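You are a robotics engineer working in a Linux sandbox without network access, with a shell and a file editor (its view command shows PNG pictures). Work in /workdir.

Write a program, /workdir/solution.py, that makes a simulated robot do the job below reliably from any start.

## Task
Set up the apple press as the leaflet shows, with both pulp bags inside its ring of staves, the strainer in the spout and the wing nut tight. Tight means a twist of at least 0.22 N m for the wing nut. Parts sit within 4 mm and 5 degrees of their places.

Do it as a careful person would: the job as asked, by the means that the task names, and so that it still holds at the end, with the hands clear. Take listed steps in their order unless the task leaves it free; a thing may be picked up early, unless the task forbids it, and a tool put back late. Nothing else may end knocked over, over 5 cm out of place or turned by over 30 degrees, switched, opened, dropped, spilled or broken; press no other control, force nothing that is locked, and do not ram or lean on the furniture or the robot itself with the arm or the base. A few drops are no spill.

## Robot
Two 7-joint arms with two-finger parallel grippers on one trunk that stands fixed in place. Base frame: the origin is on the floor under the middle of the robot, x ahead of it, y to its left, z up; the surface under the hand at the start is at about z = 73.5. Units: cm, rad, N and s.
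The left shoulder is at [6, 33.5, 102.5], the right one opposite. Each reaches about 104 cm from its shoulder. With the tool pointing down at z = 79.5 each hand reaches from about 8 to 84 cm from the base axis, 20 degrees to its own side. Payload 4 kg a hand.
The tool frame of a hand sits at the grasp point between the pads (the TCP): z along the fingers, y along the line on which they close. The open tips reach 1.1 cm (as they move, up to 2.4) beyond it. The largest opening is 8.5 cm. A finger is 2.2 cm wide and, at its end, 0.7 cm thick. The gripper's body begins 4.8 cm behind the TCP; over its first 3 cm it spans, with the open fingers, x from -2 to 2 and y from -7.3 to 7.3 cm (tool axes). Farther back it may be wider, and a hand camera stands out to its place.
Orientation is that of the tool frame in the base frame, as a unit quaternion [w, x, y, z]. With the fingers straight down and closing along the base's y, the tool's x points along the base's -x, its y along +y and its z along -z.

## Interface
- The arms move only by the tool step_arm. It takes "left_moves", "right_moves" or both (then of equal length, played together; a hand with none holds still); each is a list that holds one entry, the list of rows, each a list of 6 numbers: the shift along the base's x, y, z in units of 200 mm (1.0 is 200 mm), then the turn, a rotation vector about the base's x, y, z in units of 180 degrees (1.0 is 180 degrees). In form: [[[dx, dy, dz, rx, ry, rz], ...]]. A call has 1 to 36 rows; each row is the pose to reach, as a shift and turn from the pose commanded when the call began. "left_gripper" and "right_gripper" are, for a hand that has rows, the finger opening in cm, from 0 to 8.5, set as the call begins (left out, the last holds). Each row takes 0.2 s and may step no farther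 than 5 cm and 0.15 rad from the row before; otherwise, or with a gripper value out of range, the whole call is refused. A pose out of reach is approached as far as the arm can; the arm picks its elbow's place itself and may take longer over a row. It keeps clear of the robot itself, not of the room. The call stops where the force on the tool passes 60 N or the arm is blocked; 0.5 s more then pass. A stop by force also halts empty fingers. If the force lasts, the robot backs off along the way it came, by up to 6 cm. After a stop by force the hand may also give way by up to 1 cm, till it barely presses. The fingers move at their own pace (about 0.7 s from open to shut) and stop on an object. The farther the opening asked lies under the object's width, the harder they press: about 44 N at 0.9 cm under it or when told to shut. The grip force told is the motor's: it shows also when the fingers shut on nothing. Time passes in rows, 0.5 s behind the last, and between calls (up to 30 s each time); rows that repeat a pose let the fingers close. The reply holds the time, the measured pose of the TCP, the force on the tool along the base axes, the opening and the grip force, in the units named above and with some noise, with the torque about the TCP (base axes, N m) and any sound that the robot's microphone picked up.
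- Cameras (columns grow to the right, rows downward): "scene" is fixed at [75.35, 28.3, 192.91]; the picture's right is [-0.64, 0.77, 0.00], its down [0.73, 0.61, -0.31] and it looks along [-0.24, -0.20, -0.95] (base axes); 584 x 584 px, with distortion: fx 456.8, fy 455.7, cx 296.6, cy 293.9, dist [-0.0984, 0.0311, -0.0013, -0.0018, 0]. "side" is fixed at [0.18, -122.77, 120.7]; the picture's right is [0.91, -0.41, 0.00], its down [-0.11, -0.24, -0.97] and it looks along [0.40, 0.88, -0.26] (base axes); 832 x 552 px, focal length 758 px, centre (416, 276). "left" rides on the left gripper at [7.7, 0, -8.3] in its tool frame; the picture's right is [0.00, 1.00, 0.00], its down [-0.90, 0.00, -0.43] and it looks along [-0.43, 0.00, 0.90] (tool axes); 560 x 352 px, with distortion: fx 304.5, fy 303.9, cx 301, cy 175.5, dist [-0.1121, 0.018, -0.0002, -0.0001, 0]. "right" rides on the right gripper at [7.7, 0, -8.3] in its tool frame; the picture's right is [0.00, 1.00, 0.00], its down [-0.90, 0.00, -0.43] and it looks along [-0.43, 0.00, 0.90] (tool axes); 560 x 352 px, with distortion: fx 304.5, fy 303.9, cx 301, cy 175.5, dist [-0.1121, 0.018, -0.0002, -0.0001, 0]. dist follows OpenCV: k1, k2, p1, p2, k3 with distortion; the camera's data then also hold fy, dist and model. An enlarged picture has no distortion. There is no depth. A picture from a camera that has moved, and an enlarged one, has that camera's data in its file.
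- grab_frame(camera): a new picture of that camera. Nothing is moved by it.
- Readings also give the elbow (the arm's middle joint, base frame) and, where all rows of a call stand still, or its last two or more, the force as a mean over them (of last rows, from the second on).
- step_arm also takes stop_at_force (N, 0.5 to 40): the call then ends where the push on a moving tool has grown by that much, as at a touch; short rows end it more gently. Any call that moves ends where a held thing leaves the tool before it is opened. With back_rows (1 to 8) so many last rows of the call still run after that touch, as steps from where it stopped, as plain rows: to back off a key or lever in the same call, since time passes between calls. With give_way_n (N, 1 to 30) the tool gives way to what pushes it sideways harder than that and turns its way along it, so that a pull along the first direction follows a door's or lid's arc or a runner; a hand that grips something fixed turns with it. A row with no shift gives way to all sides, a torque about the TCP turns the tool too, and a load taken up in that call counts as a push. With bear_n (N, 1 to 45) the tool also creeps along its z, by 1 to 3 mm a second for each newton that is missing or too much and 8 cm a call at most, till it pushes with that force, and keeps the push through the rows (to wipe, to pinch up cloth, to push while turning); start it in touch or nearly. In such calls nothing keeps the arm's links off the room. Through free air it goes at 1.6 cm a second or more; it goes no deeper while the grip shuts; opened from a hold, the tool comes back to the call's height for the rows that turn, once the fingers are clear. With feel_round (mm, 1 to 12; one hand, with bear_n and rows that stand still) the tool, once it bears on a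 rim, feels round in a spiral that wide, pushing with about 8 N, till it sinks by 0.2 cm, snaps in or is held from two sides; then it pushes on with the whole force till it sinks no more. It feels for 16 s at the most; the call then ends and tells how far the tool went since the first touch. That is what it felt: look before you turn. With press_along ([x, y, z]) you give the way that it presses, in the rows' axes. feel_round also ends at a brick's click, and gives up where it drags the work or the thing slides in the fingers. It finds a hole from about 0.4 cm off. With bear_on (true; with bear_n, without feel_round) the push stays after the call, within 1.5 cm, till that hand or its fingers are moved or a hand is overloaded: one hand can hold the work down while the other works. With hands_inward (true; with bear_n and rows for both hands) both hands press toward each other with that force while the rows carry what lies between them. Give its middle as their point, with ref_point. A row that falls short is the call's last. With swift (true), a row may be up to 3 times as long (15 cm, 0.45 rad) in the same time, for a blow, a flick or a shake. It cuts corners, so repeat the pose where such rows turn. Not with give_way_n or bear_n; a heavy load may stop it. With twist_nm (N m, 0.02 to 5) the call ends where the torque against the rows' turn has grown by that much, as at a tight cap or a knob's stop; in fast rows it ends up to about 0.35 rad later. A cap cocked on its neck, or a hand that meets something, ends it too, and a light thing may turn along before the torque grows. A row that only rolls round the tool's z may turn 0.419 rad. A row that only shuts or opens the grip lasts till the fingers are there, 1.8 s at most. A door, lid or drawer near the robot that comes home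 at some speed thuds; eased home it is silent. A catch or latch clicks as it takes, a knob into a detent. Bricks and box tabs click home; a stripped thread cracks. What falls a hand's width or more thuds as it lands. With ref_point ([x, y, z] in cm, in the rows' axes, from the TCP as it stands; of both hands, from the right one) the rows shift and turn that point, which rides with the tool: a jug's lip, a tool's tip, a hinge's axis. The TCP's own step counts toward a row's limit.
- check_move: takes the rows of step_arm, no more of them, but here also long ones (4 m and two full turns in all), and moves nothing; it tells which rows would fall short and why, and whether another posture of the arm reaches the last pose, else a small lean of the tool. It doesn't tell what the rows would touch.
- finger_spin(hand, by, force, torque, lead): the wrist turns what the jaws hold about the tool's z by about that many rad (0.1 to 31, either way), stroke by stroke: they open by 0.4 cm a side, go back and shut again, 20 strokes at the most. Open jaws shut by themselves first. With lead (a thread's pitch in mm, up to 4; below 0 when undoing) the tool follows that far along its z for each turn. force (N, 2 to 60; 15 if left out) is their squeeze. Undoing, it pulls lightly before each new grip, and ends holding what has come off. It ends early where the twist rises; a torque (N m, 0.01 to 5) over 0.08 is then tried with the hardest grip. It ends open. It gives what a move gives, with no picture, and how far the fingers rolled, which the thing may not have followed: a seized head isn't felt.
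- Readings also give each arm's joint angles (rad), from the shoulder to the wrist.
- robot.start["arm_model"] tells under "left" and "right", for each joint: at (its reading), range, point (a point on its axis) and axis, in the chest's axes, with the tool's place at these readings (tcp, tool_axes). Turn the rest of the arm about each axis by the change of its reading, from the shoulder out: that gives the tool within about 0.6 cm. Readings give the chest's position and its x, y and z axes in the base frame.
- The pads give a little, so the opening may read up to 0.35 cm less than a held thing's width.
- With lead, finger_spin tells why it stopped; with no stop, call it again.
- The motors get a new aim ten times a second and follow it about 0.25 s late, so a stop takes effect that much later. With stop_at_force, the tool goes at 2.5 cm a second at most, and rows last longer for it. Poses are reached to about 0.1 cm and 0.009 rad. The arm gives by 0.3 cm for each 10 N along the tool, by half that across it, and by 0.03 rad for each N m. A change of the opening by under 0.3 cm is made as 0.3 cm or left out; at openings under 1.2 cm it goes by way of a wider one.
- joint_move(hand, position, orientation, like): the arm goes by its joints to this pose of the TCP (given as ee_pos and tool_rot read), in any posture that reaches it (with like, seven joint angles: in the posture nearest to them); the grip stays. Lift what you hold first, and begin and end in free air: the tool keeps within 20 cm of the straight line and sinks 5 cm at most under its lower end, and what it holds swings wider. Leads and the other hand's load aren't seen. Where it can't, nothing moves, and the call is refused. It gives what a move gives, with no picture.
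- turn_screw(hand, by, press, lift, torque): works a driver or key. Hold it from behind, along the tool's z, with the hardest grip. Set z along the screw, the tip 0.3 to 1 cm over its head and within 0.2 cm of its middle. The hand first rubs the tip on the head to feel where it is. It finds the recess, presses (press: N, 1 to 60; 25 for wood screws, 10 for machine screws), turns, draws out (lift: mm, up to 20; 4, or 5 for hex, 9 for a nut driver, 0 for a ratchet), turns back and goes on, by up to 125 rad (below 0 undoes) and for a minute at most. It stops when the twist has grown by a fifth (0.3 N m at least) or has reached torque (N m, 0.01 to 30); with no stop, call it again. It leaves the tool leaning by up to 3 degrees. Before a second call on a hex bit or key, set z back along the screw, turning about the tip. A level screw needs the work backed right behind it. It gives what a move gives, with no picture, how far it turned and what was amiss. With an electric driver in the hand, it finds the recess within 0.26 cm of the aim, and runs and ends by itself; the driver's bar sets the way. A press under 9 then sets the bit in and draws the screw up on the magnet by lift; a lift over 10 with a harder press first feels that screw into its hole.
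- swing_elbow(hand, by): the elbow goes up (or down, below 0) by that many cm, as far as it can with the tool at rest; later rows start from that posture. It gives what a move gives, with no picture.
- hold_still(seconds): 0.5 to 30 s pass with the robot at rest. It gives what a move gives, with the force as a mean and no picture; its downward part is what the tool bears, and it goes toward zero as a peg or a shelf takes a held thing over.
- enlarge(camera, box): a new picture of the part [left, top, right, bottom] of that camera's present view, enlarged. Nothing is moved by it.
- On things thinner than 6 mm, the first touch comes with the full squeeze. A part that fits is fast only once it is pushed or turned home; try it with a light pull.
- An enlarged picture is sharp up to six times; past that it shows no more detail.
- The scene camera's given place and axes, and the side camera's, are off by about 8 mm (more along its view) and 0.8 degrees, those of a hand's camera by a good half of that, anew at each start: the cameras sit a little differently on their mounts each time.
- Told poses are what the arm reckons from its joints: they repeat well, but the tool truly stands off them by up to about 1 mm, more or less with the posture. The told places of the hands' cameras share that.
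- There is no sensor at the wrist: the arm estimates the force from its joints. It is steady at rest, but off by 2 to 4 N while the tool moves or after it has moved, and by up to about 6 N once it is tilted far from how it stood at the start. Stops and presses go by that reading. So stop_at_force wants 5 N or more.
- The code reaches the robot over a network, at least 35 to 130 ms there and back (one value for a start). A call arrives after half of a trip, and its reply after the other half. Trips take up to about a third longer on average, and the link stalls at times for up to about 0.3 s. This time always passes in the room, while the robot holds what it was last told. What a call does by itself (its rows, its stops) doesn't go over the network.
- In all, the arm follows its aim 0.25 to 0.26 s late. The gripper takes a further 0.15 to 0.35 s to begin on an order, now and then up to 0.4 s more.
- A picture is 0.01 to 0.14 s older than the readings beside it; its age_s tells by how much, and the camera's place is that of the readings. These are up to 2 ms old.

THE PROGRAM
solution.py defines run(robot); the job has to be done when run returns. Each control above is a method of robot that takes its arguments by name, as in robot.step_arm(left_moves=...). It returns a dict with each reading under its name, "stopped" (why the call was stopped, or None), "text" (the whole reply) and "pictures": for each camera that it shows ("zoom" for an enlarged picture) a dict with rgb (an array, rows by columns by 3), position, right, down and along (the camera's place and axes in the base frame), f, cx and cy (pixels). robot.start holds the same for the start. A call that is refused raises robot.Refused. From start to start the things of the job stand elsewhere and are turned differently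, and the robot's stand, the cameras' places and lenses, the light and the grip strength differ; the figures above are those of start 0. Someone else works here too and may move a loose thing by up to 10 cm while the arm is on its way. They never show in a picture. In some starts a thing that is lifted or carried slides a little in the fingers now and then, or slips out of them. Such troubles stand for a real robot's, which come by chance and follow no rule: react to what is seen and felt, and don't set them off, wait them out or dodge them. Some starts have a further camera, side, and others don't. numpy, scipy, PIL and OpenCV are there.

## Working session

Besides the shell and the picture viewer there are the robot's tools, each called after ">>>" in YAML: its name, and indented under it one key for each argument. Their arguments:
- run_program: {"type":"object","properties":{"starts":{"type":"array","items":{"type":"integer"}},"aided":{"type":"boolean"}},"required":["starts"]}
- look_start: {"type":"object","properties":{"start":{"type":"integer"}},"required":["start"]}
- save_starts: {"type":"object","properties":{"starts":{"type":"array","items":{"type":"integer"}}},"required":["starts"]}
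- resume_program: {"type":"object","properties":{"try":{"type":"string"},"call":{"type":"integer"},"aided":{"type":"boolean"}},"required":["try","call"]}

Start 0 reads:
time_s: 0.0
left_ee_pos: [43.41, 15.21, 108.04]
left_tool_rot: [0.0, 0.0, 1.0, 0.0]
left_force: [0.0, 0.0, 0.0]
left_torque: [0.0, 0.0, 0.0]
left_finger_gap: 8.52
left_grip_force: 0.0
left_joint angles: [-0.007, 0.305, -0.621, 1.445, 0.178, 1.447, 2.527]
left_elbow: [18.32, 33.79, 142.72]
right_ee_pos: [40.98, -20.9, 112.89]
right_tool_rot: [0.0, 0.0, 1.0, 0.0]
right_force: [0.0, 0.0, 0.0]
right_torque: [0.0, 0.0, 0.0]
right_finger_gap: 8.52
right_grip_force: 0.0
right_joint angles: [-0.534, 0.309, -1.192, 1.422, 0.286, 1.6, 2.508]
right_elbow: [16.01, -40.0, 142.8]
chest position: [0.01, -0.0, 102.49]
chest axes: [[1.0, 0.0004, 0.0], [-0.0004, 1.0, 0.0], [0.0, 0.0, 1.0]]
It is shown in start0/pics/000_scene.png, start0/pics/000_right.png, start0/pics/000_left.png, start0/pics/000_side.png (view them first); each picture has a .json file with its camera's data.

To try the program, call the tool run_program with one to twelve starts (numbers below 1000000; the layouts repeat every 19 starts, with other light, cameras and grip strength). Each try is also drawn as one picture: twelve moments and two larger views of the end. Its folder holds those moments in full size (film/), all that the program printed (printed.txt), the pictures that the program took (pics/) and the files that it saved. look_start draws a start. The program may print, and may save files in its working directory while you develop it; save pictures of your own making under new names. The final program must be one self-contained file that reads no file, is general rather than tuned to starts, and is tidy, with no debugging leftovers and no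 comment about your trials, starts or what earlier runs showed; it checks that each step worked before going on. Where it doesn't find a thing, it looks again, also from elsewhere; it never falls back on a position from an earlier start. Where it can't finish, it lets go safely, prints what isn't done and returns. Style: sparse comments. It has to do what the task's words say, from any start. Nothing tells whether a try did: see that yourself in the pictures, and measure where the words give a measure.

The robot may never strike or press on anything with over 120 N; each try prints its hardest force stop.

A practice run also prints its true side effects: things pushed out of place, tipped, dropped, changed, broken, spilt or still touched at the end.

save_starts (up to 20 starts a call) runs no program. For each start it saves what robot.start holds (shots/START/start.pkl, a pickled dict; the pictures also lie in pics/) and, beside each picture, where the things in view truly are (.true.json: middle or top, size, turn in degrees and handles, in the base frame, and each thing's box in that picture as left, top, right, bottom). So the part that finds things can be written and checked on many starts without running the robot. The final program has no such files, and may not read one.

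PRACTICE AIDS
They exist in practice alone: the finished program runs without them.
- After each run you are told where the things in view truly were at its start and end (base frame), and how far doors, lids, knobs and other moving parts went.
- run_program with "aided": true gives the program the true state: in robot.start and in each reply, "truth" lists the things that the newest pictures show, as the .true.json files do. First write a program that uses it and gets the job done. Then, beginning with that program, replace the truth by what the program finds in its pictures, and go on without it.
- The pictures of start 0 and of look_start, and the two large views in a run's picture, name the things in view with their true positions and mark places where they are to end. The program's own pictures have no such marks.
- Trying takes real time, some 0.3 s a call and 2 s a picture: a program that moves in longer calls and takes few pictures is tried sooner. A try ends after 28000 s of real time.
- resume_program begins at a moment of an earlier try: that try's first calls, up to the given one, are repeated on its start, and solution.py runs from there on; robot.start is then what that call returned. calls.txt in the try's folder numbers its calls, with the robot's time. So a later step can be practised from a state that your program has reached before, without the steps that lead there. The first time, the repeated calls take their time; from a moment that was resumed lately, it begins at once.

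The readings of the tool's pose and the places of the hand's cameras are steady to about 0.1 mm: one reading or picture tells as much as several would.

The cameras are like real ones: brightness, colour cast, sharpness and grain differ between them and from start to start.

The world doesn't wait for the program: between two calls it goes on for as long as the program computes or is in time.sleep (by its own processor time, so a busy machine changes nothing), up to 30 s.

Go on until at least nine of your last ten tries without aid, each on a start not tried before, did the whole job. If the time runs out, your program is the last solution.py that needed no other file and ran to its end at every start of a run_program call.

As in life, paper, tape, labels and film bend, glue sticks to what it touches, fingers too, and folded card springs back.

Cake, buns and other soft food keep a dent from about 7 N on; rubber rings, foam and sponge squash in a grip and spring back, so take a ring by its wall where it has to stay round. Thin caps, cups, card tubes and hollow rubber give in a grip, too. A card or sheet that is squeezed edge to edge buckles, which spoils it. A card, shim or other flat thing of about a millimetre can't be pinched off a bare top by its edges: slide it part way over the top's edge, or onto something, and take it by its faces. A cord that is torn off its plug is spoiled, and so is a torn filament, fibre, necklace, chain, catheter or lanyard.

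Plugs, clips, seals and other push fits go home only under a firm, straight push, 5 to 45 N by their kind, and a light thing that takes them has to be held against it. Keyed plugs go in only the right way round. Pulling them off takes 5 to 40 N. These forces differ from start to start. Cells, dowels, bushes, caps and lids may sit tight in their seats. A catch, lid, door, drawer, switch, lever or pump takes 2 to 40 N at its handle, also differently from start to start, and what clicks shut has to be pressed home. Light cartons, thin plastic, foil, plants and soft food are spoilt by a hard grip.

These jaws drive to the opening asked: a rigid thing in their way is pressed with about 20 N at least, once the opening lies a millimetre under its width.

```bash
cd /workdir; ls -laR . | head -50; cat start0/pics/*.json; nproc; free -g; python3 -V
```

```text
.:
total 16
drwxr-xr-x  4 agent agent 4096 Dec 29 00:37 .
drwxr-xr-x 22 root  root  4096 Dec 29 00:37 ..
drwxr-xr-x  2 agent agent 4096 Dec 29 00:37 pics
drwxr-xr-x  3 agent agent 4096 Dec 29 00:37 start0

./pics:
total 8
drwxr-xr-x 2 agent agent 4096 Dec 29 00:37 .
drwxr-xr-x 4 agent agent 4096 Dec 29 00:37 ..

./start0:
total 12
drwxr-xr-x 3 agent agent 4096 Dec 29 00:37 .
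drwxr-xr-x 4 agent agent 4096 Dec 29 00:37 ..
drwxr-xr-x 2 agent agent 4096 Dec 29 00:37 pics

./start0/pics:
total 1860
drwxr-xr-x 2 agent agent   4096 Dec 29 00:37 .
drwxr-xr-x 3 agent agent   4096 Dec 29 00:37 ..
-rw-r--r-- 1 agent agent    270 Jan  1  1970 000_left.json
-rw-r--r-- 1 agent agent 329474 Jan  1  1970 000_left.png
-rw-r--r-- 1 agent agent    272 Jan  1  1970 000_right.json
-rw-r--r-- 1 agent agent 301460 Jan  1  1970 000_right.png
-rw-r--r-- 1 agent agent    275 Jan  1  1970 000_scene.json
-rw-r--r-- 1 agent agent 510959 Jan  1  1970 000_scene.png
-rw-r--r-- 1 agent agent    194 Jan  1  1970 000_side.json
-rw-r--r-- 1 agent agent 730746 Jan  1  1970 000_side.png
{"position": [35.77, 15.12, 116.33], "right": [-0.0024, 1.0, 0.0013], "down": [0.9023, 0.0017, 0.431], "along": [0.431, 0.0023, -0.9023], "f": 304.5, "cx": 301.0, "cy": 175.5, "fy": 303.9, "dist": [-0.1121, 0.018, -0.0002, -0.0001, 0], "model": "radial", "age_s": 0.033}{"position": [33.29, -20.9, 121.23], "right": [-0.0022, 1.0, 0.0019], "down": [0.9025, 0.0012, 0.4308], "along": [0.4308, 0.0027, -0.9025], "f": 304.5, "cx": 301.0, "cy": 175.5, "fy": 303.9, "dist": [-0.1121, 0.018, -0.0002, -0.0001, 0], "model": "radial", "age_s": 0.035}{"position": [75.35, 28.3, 192.91], "right": [-0.6392, 0.7691, 0.0], "down": [0.7302, 0.6069, -0.3138], "along": [-0.2414, -0.2006, -0.9495], "f": 456.8, "cx": 296.6, "cy": 293.9, "fy": 455.7, "dist": [-0.0984, 0.0311, -0.0013, -0.0018, 0], "model": "radial", "age_s": 0.109}{"position": [0.18, -122.77, 120.7], "right": [0.9115, -0.4113, 0.0], "down": [-0.1072, -0.2376, -0.9654], "along": [0.3971, 0.88, -0.2606], "f": 758.3, "cx": 416.0, "cy": 276.0, "age_s": 0.077}2
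               total        used        free      shared  buff/cache   available
Mem:               3           0           3           0           0           3
Swap:              0           0           0
Python 3.13.15
```

View /workdir/start0/pics/000_scene.png

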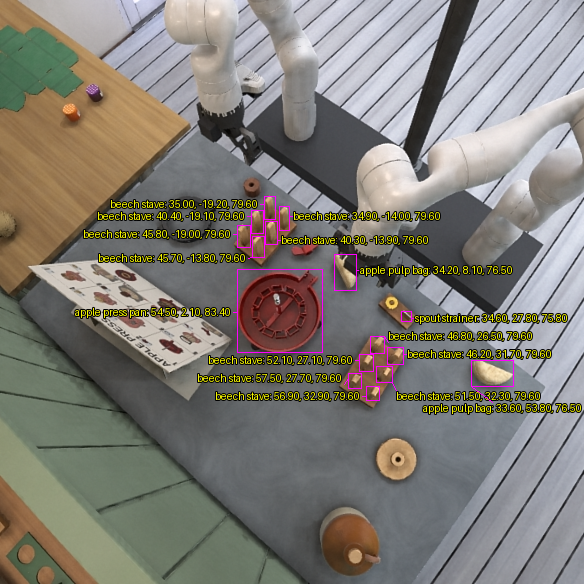

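View /workdir/start0/pics/000_side.png

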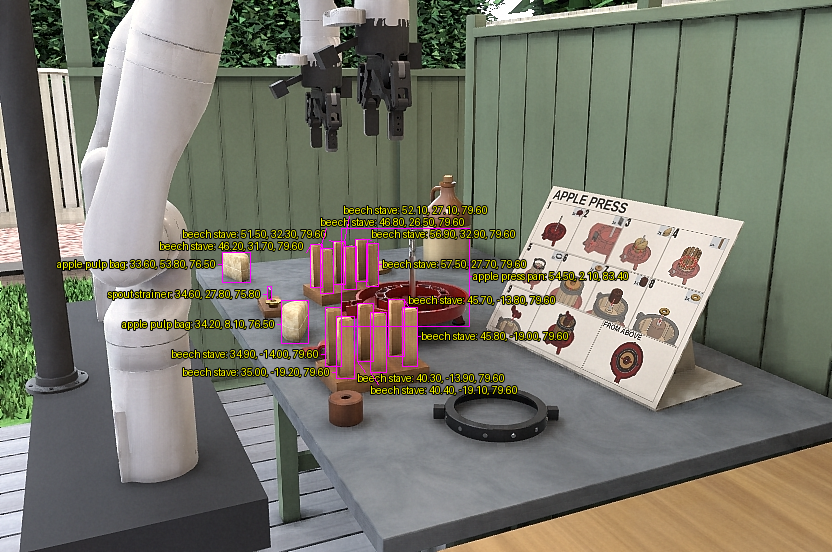

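View /workdir/start0/pics/000_left.png

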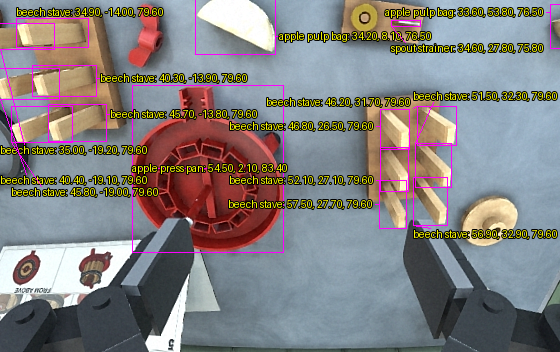

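View /workdir/start0/pics/000_right.png

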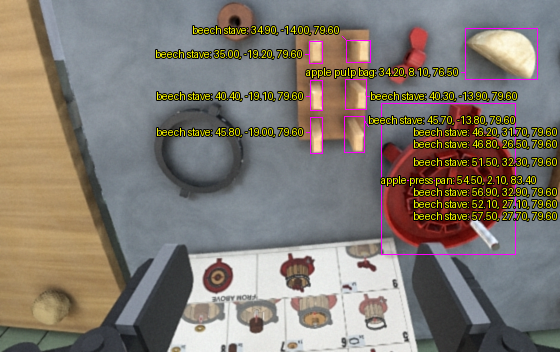

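>>> save_starts:
  starts: [0,1,2,3,4,5,6,7,8,9,10,11,12,13,14,15,16,17,18]

```text
shots/0: start.pkl, pics/000_scene.true.json, pics/000_right.true.json, pics/000_left.true.json, pics/000_side.true.json
shots/1: start.pkl, pics/000_scene.true.json, pics/000_right.true.json, pics/000_left.true.json, pics/000_side.true.json
shots/2: start.pkl, pics/000_scene.true.json, pics/000_right.true.json, pics/000_left.true.json, pics/000_side.true.json
shots/3: start.pkl, pics/000_scene.true.json, pics/000_right.true.json, pics/000_left.true.json, pics/000_side.true.json
shots/4: start.pkl, pics/000_scene.true.json, pics/000_right.true.json, pics/000_left.true.json, pics/000_side.true.json
shots/5: start.pkl, pics/000_scene.true.json, pics/000_right.true.json, pics/000_left.true.json, pics/000_side.true.json
shots/6: start.pkl, pics/000_scene.true.json, pics/000_right.true.json, pics/000_left.true.json, pics/000_side.true.json
shots/7: start.pkl, pics/000_scene.true.json, pics/000_right.true.json, pics/000_left.true.json, pics/000_side.true.json
shots/8: start.pkl, pics/000_scene.true.json, pics/000_right.true.json, pics/000_left.true.json, pics/000_side.true.json
shots/9: start.pkl, pics/000_scene.true.json, pics/000_right.true.json, pics/000_left.true.json, pics/000_side.true.json
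shots/10: start.pkl, pics/000_scene.true.json, pics/000_right.true.json, pics/000_left.true.json, pics/000_side.true.json
shots/11: start.pkl, pics/000_scene.true.json, pics/000_right.true.json, pics/000_left.true.json, pics/000_side.true.json
shots/12: start.pkl, pics/000_scene.true.json, pics/000_right.true.json, pics/000_left.true.json, pics/000_side.true.json
shots/13: start.pkl, pics/000_scene.true.json, pics/000_right.true.json, pics/000_left.true.json, pics/000_side.true.json
shots/14: start.pkl, pics/000_scene.true.json, pics/000_right.true.json, pics/000_left.true.json, pics/000_side.true.json
shots/15: start.pkl, pics/000_scene.true.json, pics/000_right.true.json, pics/000_left.true.json, pics/000_side.true.json
shots/16: start.pkl, pics/000_scene.true.json, pics/000_right.true.json, pics/000_left.true.json, pics/000_side.true.json
shots/17: start.pkl, pics/000_scene.true.json, pics/000_right.true.json, pics/000_left.true.json, pics/000_side.true.json
shots/18: start.pkl, pics/000_scene.true.json, pics/000_right.true.json, pics/000_left.true.json, pics/000_side.true.json
```

```bash
cd /workdir; cat > solution.py <<'E'
def run(robot):
    print({k:v for k,v in robot.start.items() if k not in('pictures',)})
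    for b in ([480,175,750,420],[520,200,640,280],[620,210,740,290],[490,240,610,320],[590,260,710,340],[480,290,600,370],[570,310,690,390]):
        r=robot.enlarge(camera='side',box=b)
        print(r['text'], r['pictures']['zoom']['rgb'].shape)
E
```

```text
(no output)
```

>>> run_program:
  starts: [0]
  aided: true

```text
start 0: the program ran to its end; ended at 1 s after 7 calls; force stops 0; side effects: none; picture: runs/002_start0/film.png
truly, at the start (base frame, cm): apple press pan middle [54.5, 2.1, 83.4], turned -90.0 degrees; beech stave middle [46.2, 31.7, 79.6], turned 6.0 degrees; beech stave middle [51.5, 32.3, 79.6], turned 6.0 degrees; beech stave middle [56.9, 32.9, 79.6], turned 6.0 degrees; beech stave middle [46.8, 26.5, 79.6], turned 6.0 degrees; beech stave middle [52.1, 27.1, 79.6], turned 6.0 degrees; beech stave middle [57.5, 27.7, 79.6], turned 6.0 degrees; beech stave middle [34.9, -14.0, 79.6], turned 1.0 degrees; beech stave middle [40.3, -13.9, 79.6], turned 1.0 degrees; beech stave middle [45.7, -13.8, 79.6], turned 1.0 degrees; beech stave middle [35.0, -19.2, 79.6], turned 1.0 degrees; beech stave middle [40.4, -19.1, 79.6], turned 1.0 degrees; beech stave middle [45.8, -19.0, 79.6], turned 1.0 degrees; apple pulp bag middle [34.2, 8.1, 76.5], turned 154.0 degrees; apple pulp bag middle [33.6, 53.8, 76.5], turned 16.0 degrees; spout strainer middle [34.6, 27.8, 75.8], turned -95.0 degrees
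truly, at the end (base frame, cm): apple press pan middle [54.5, 2.1, 83.4], turned -90.0 degrees; beech stave middle [46.2, 31.7, 79.6], turned 6.0 degrees; beech stave middle [51.5, 32.3, 79.6], turned 6.0 degrees; beech stave middle [56.9, 32.9, 79.6], turned 6.0 degrees; beech stave middle [46.8, 26.5, 79.6], turned 6.0 degrees; beech stave middle [52.1, 27.1, 79.6], turned 6.0 degrees; beech stave middle [57.5, 27.7, 79.6], turned 6.0 degrees; beech stave middle [34.9, -14.0, 79.6], turned 1.0 degrees; beech stave middle [40.3, -13.9, 79.6], turned 1.0 degrees; beech stave middle [45.7, -13.8, 79.6], turned 1.0 degrees; beech stave middle [35.0, -19.2, 79.6], turned 1.0 degrees; beech stave middle [40.4, -19.1, 79.6], turned 1.0 degrees; beech stave middle [45.8, -19.0, 79.6], turned 1.0 degrees; apple pulp bag middle [34.2, 8.1, 76.5], turned 154.0 degrees; apple pulp bag middle [33.6, 53.8, 76.5], turned 16.0 degrees; spout strainer middle [34.6, 27.8, 75.8], turned -95.0 degrees
name': 'beech stave', 'centre': [45.8, -19.0, 79.6], 'size': [2.2, 1.2, 11.0], 'yaw': 1.0, 'tilt': 0, 'foot_top_z': [74.1, 85.1]}, {'name': 'apple pulp bag', 'centre': [34.2, 8.1, 76.5], 'size': [4.1, 9.7, 6.0], 'yaw': 154.0, 'tilt': 0, 'foot_top_z': [73.5, 79.5]}, {'name': 'apple pulp bag', 'centre': [33.6, 53.8, 76.5], 'size': [4.1, 9.7, 6.0], 'yaw': 16.0, 'tilt': 0, 'foot_top_z': [73.5, 79.5]}, {'name': 'spout strainer', 'centre': [34.6, 27.8, 75.8], 'size': [2.6, 0.3, 3.8], 'yaw': -95.0, 'tilt': 0, 'foot_top_z': [73.9, 77.7]}], 'arm_model': {'left': {'at': [-0.00716, 0.30491, -0.62204, 1.44496, 0.1775, 1.44758, 2.52654], 'range': [[-3.05433, 3.05433], [-2.19911, 2.19911], [-3.05433, 3.05433], [0.03491, 2.53073], [-3.05433, 3.05433], [-2.04204, 2.04204], [-3.05433, 3.05433]], 'point':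 [[6.0, 33.0, -12.84], [6.0, 33.54, 0.0], [12.31, 34.22, 20.07], [18.28, 33.74, 40.25], [34.83, 21.3, 37.81], [43.4, 15.22, 36.51], [43.4, 15.2, 19.76]], 'axis': [[0.0, 0.0, -1.0], [-0.0071, 1.0, 0.0], [0.3003, 0.0021, 0.9539], [0.55, 0.8166, -0.175], [0.8109, -0.5723, -0.1224], [0.5767, 0.817, 0.0002], [0.0006, -0.0001, -1.0]], 'slides': [False, False, False, False, False, False, False], 'tcp': [43.41, 15.2, 5.56], 'tool_axes': [[-1.0, -0.0004, -0.0006], [-0.0004, 1.0, -0.0001], [0.0006, -0.0001, -1.0]]}, 'right': {'at': [-0.5339, 0.3084, -1.19241, 1.42279, 0.28588, 1.59994, 2.50856], 'range': [[-3.05433, 3.05433], [-2.19911, 2.19911], [-3.05433, 3.05433], [0.03491, 2.53073], [-3.05433, 3.05433], [-2.04204, 2.04204], [-3.05433, 3.05433]], 'point': [[6.0, -33.0, -12.84], [5.73, -33.46, 0.0], [10.9, -37.26, 20.05], [16.03, -40.02, 40.27], [32.46, -27.21, 41.07], [40.99, -20.93, 41.38], [40.98, -20.91, 24.63]], 'axis': [[0.0, 0.0, 1.0], [0.509, 0.8608, 0.0], [-0.2613, 0.1545, -0.9528], [-0.5742, 0.7686, 0.2821], [-0.8059, -0.5913, -0.0296], [-0.5915, 0.8063, 0.0002], [-0.0002, -0.0005, 1.0]], 'slides': [False, False, False, False, False, False, False], 'tcp': [40.99, -20.9, 10.43], 'tool_axes': [[-1.0, 0.0, -0.0002], [0.0, 1.0, 0.0005], [0.0002, 0.0005, -1.0]]}}}
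2.25 times; it has an f, cx and cy of its own (552, 832, 3)
6.90 times; it has an f, cx and cy of its own (552, 832, 3)
6.90 times; it has an f, cx and cy of its own (552, 832, 3)
6.90 times; it has an f, cx and cy of its own (552, 832, 3)
6.90 times; it has an f, cx and cy of its own (552, 832, 3)
6.90 times; it has an f, cx and cy of its own (552, 832, 3)
6.90 times; it has an f, cx and cy of its own (552, 832, 3)
```

```bash
cd /workdir; ls -R runs | head -60; cat runs/002_start0/printed.txt | cut -c1-1800 | head -3; cat runs/002_start0/calls.txt; cat shots/0/pics/000_scene.true.json; ls shots/*/pics | grep -c side.png
```

```text
runs:
002_start0

runs/002_start0:
calls.txt
film
film.png
pics
printed.txt
solution.py

runs/002_start0/film:
00_0s.png
01_0s.png
02_0s.png
03_0s.png
04_0s.png
05_0s.png
06_1s.png
07_1s.png
08_1s.png
09_1s.png
10_1s.png
11_1s.png

runs/002_start0/pics:
000_left.json
000_left.png
000_right.json
000_right.png
000_scene.json
000_scene.png
000_side.json
000_side.png
001_zoom.json
001_zoom.png
002_zoom.json
002_zoom.png
003_zoom.json
003_zoom.png
004_zoom.json
004_zoom.png
005_zoom.json
005_zoom.png
006_zoom.json
006_zoom.png
007_zoom.json
007_zoom.png
{'stopped': None, 'text': 'time_s: 0.0\nleft_ee_pos: [43.41, 15.21, 108.04]\nleft_tool_rot: [0.0, 0.0, 1.0, 0.0]\nleft_force: [0.0, 0.0, 0.0]\nleft_torque: [0.0, 0.0, 0.0]\nleft_finger_gap: 8.52\nleft_grip_force: 0.0\nleft_joint angles: [-0.007, 0.305, -0.621, 1.445, 0.178, 1.447, 2.527]\nleft_elbow: [18.32, 33.79, 142.72]\nright_ee_pos: [40.98, -20.9, 112.89]\nright_tool_rot: [0.0, 0.0, 1.0, 0.0]\nright_force: [0.0, 0.0, 0.0]\nright_torque: [0.0, 0.0, 0.0]\nright_finger_gap: 8.52\nright_grip_force: 0.0\nright_joint angles: [-0.534, 0.309, -1.192, 1.422, 0.286, 1.6, 2.508]\nright_elbow: [16.01,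 -40.0, 142.8]\nchest position: [0.01, -0.0, 102.49]\nchest axes: [[1.0, 0.0004, 0.0], [-0.0004, 1.0, 0.0], [0.0, 0.0, 1.0]]', 'time_s': 0.0, 'left_ee_pos': [43.41, 15.21, 108.04], 'left_tool_rot': [0.0, 0.0, 1.0, 0.0], 'left_force': [0.0, 0.0, 0.0], 'left_torque': [0.0, 0.0, 0.0], 'left_finger_gap': 8.52, 'left_grip_force': 0.0, 'left_joint angles': [-0.007, 0.305, -0.621, 1.445, 0.178, 1.447, 2.527], 'left_elbow': [18.32, 33.79, 142.72], 'right_ee_pos': [40.98, -20.9, 112.89], 'right_tool_rot': [0.0, 0.0, 1.0, 0.0], 'right_force': [0.0, 0.0, 0.0], 'right_torque': [0.0, 0.0, 0.0], 'right_finger_gap': 8.52, 'right_grip_force': 0.0, 'right_joint angles': [-0.534, 0.309, -1.192, 1.422, 0.286, 1.6, 2.508], 'right_elbow': [16.01, -40.0, 142.8], 'chest position': [0.01, -0.0, 102.49], 'chest axes': [[1.0, 0.0004, 0.0], [-0.0004, 1.0, 0.0], [0.0, 0.0, 1.0]], 'truth': [{'name': 'apple press pan', 'centre': [54.5, 2.1, 83.4], 'size': [21.0, 24.8, 19.7], 'yaw': -90.0, 'tilt': 0, 'foot_top_z': [73.5, 93.2]}, {'name': 'beech stave', 'centre': [46.2, 31.7, 79.6], 'size': [2.2, 1.2, 11.0], 'yaw': 6.0, 'tilt': 0, 'foot_top_z': [74.1, 85.1]}, {'name': 'beech stave', 'centre': [51.5, 32.3, 79.6],
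2.25 times; it has an f, cx and cy of its own (552, 832, 3)
6.90 times; it has an f, cx and cy of its own (552, 832, 3)
1 0.1 s enlarge
2 0.2 s enlarge
3 0.3 s enlarge
4 0.4 s enlarge
5 0.5 s enlarge
6 0.6 s enlarge
7 0.8 s enlarge
{"time_s": 0.0, "things": [{"name": "apple press pan", "centre": [54.5, 2.1, 83.4], "size": [21.0, 24.8, 19.7], "yaw": -90.0, "tilt": 0, "foot_top_z": [73.5, 93.2], "box": [237, 269, 322, 352]}, {"name": "beech stave", "centre": [46.2, 31.7, 79.6], "size": [2.2, 1.2, 11.0], "yaw": 6.0, "tilt": 0, "foot_top_z": [74.1, 85.1], "box": [387, 347, 403, 364]}, {"name": "beech stave", "centre": [51.5, 32.3, 79.6], "size": [2.2, 1.2, 11.0], "yaw": 6.0, "tilt": 0, "foot_top_z": [74.1, 85.1], "box": [376, 366, 392, 382]}, {"name": "beech stave", "centre": [56.9, 32.9, 79.6], "size": [2.2, 1.2, 11.0], "yaw": 6.0, "tilt": 0, "foot_top_z": [74.1, 85.1], "box": [366, 386, 379, 400]}, {"name": "beech stave", "centre": [46.8, 26.5, 79.6], "size": [2.2, 1.2, 11.0], "yaw": 6.0, "tilt": 0, "foot_top_z": [74.1, 85.1], "box": [370, 336, 384, 353]}, {"name": "beech stave", "centre": [52.1, 27.1, 79.6], "size": [2.2, 1.2, 11.0], "yaw": 6.0, "tilt": 0, "foot_top_z": [74.1, 85.1], "box": [359, 354, 373, 371]}, {"name": "beech stave", "centre": [57.5, 27.7, 79.6], "size": [2.2, 1.2, 11.0], "yaw": 6.0, "tilt": 0, "foot_top_z": [74.1, 85.1], "box": [348, 373, 361, 388]}, {"name": "beech stave", "centre": [34.9, -14.0, 79.6], "size": [2.2, 1.2, 11.0], "yaw": 1.0, "tilt": 0, "foot_top_z": [74.1, 85.1], "box": [279, 206, 289, 230]}, {"name": "beech stave", "centre": [40.3, -13.9, 79.6], "size": [2.2, 1.2, 11.0], "yaw": 1.0, "tilt": 0, "foot_top_z": [74.1, 85.1], "box": [265, 221, 277, 244]}, {"name": "beech stave", "centre": [45.7, -13.8, 79.6], "size": [2.2, 1.2, 11.0], "yaw":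 1.0, "tilt": 0, "foot_top_z": [74.1, 85.1], "box": [252, 236, 264, 257]}, {"name": "beech stave", "centre": [35.0, -19.2, 79.6], "size": [2.2, 1.2, 11.0], "yaw": 1.0, "tilt": 0, "foot_top_z": [74.1, 85.1], "box": [264, 196, 275, 219]}, {"name": "beech stave", "centre": [40.4, -19.1, 79.6], "size": [2.2, 1.2, 11.0], "yaw": 1.0, "tilt": 0, "foot_top_z": [74.1, 85.1], "box": [251, 210, 263, 233]}, {"name": "beech stave", "centre": [45.8, -19.0, 79.6], "size": [2.2, 1.2, 11.0], "yaw": 1.0, "tilt": 0, "foot_top_z": [74.1, 85.1], "box": [237, 225, 250, 247]}, {"name": "apple pulp bag", "centre": [34.2, 8.1, 76.5], "size": [4.1, 9.7, 6.0], "yaw": 154.0, "tilt": 0, "foot_top_z": [73.5, 79.5], "box": [334, 254, 356, 290]}, {"name": "apple pulp bag", "centre": [33.6, 53.8, 76.5], "size": [4.1, 9.7, 6.0], "yaw": 16.0, "tilt": 0, "foot_top_z": [73.5, 79.5], "box": [471, 360, 513, 386]}, {"name": "spout strainer", "centre": [34.6, 27.8, 75.8], "size": [2.6, 0.3, 3.8], "yaw": -95.0, "tilt": 0, "foot_top_z": [73.9, 77.7], "box": [401, 311, 411, 321]}]}19
```

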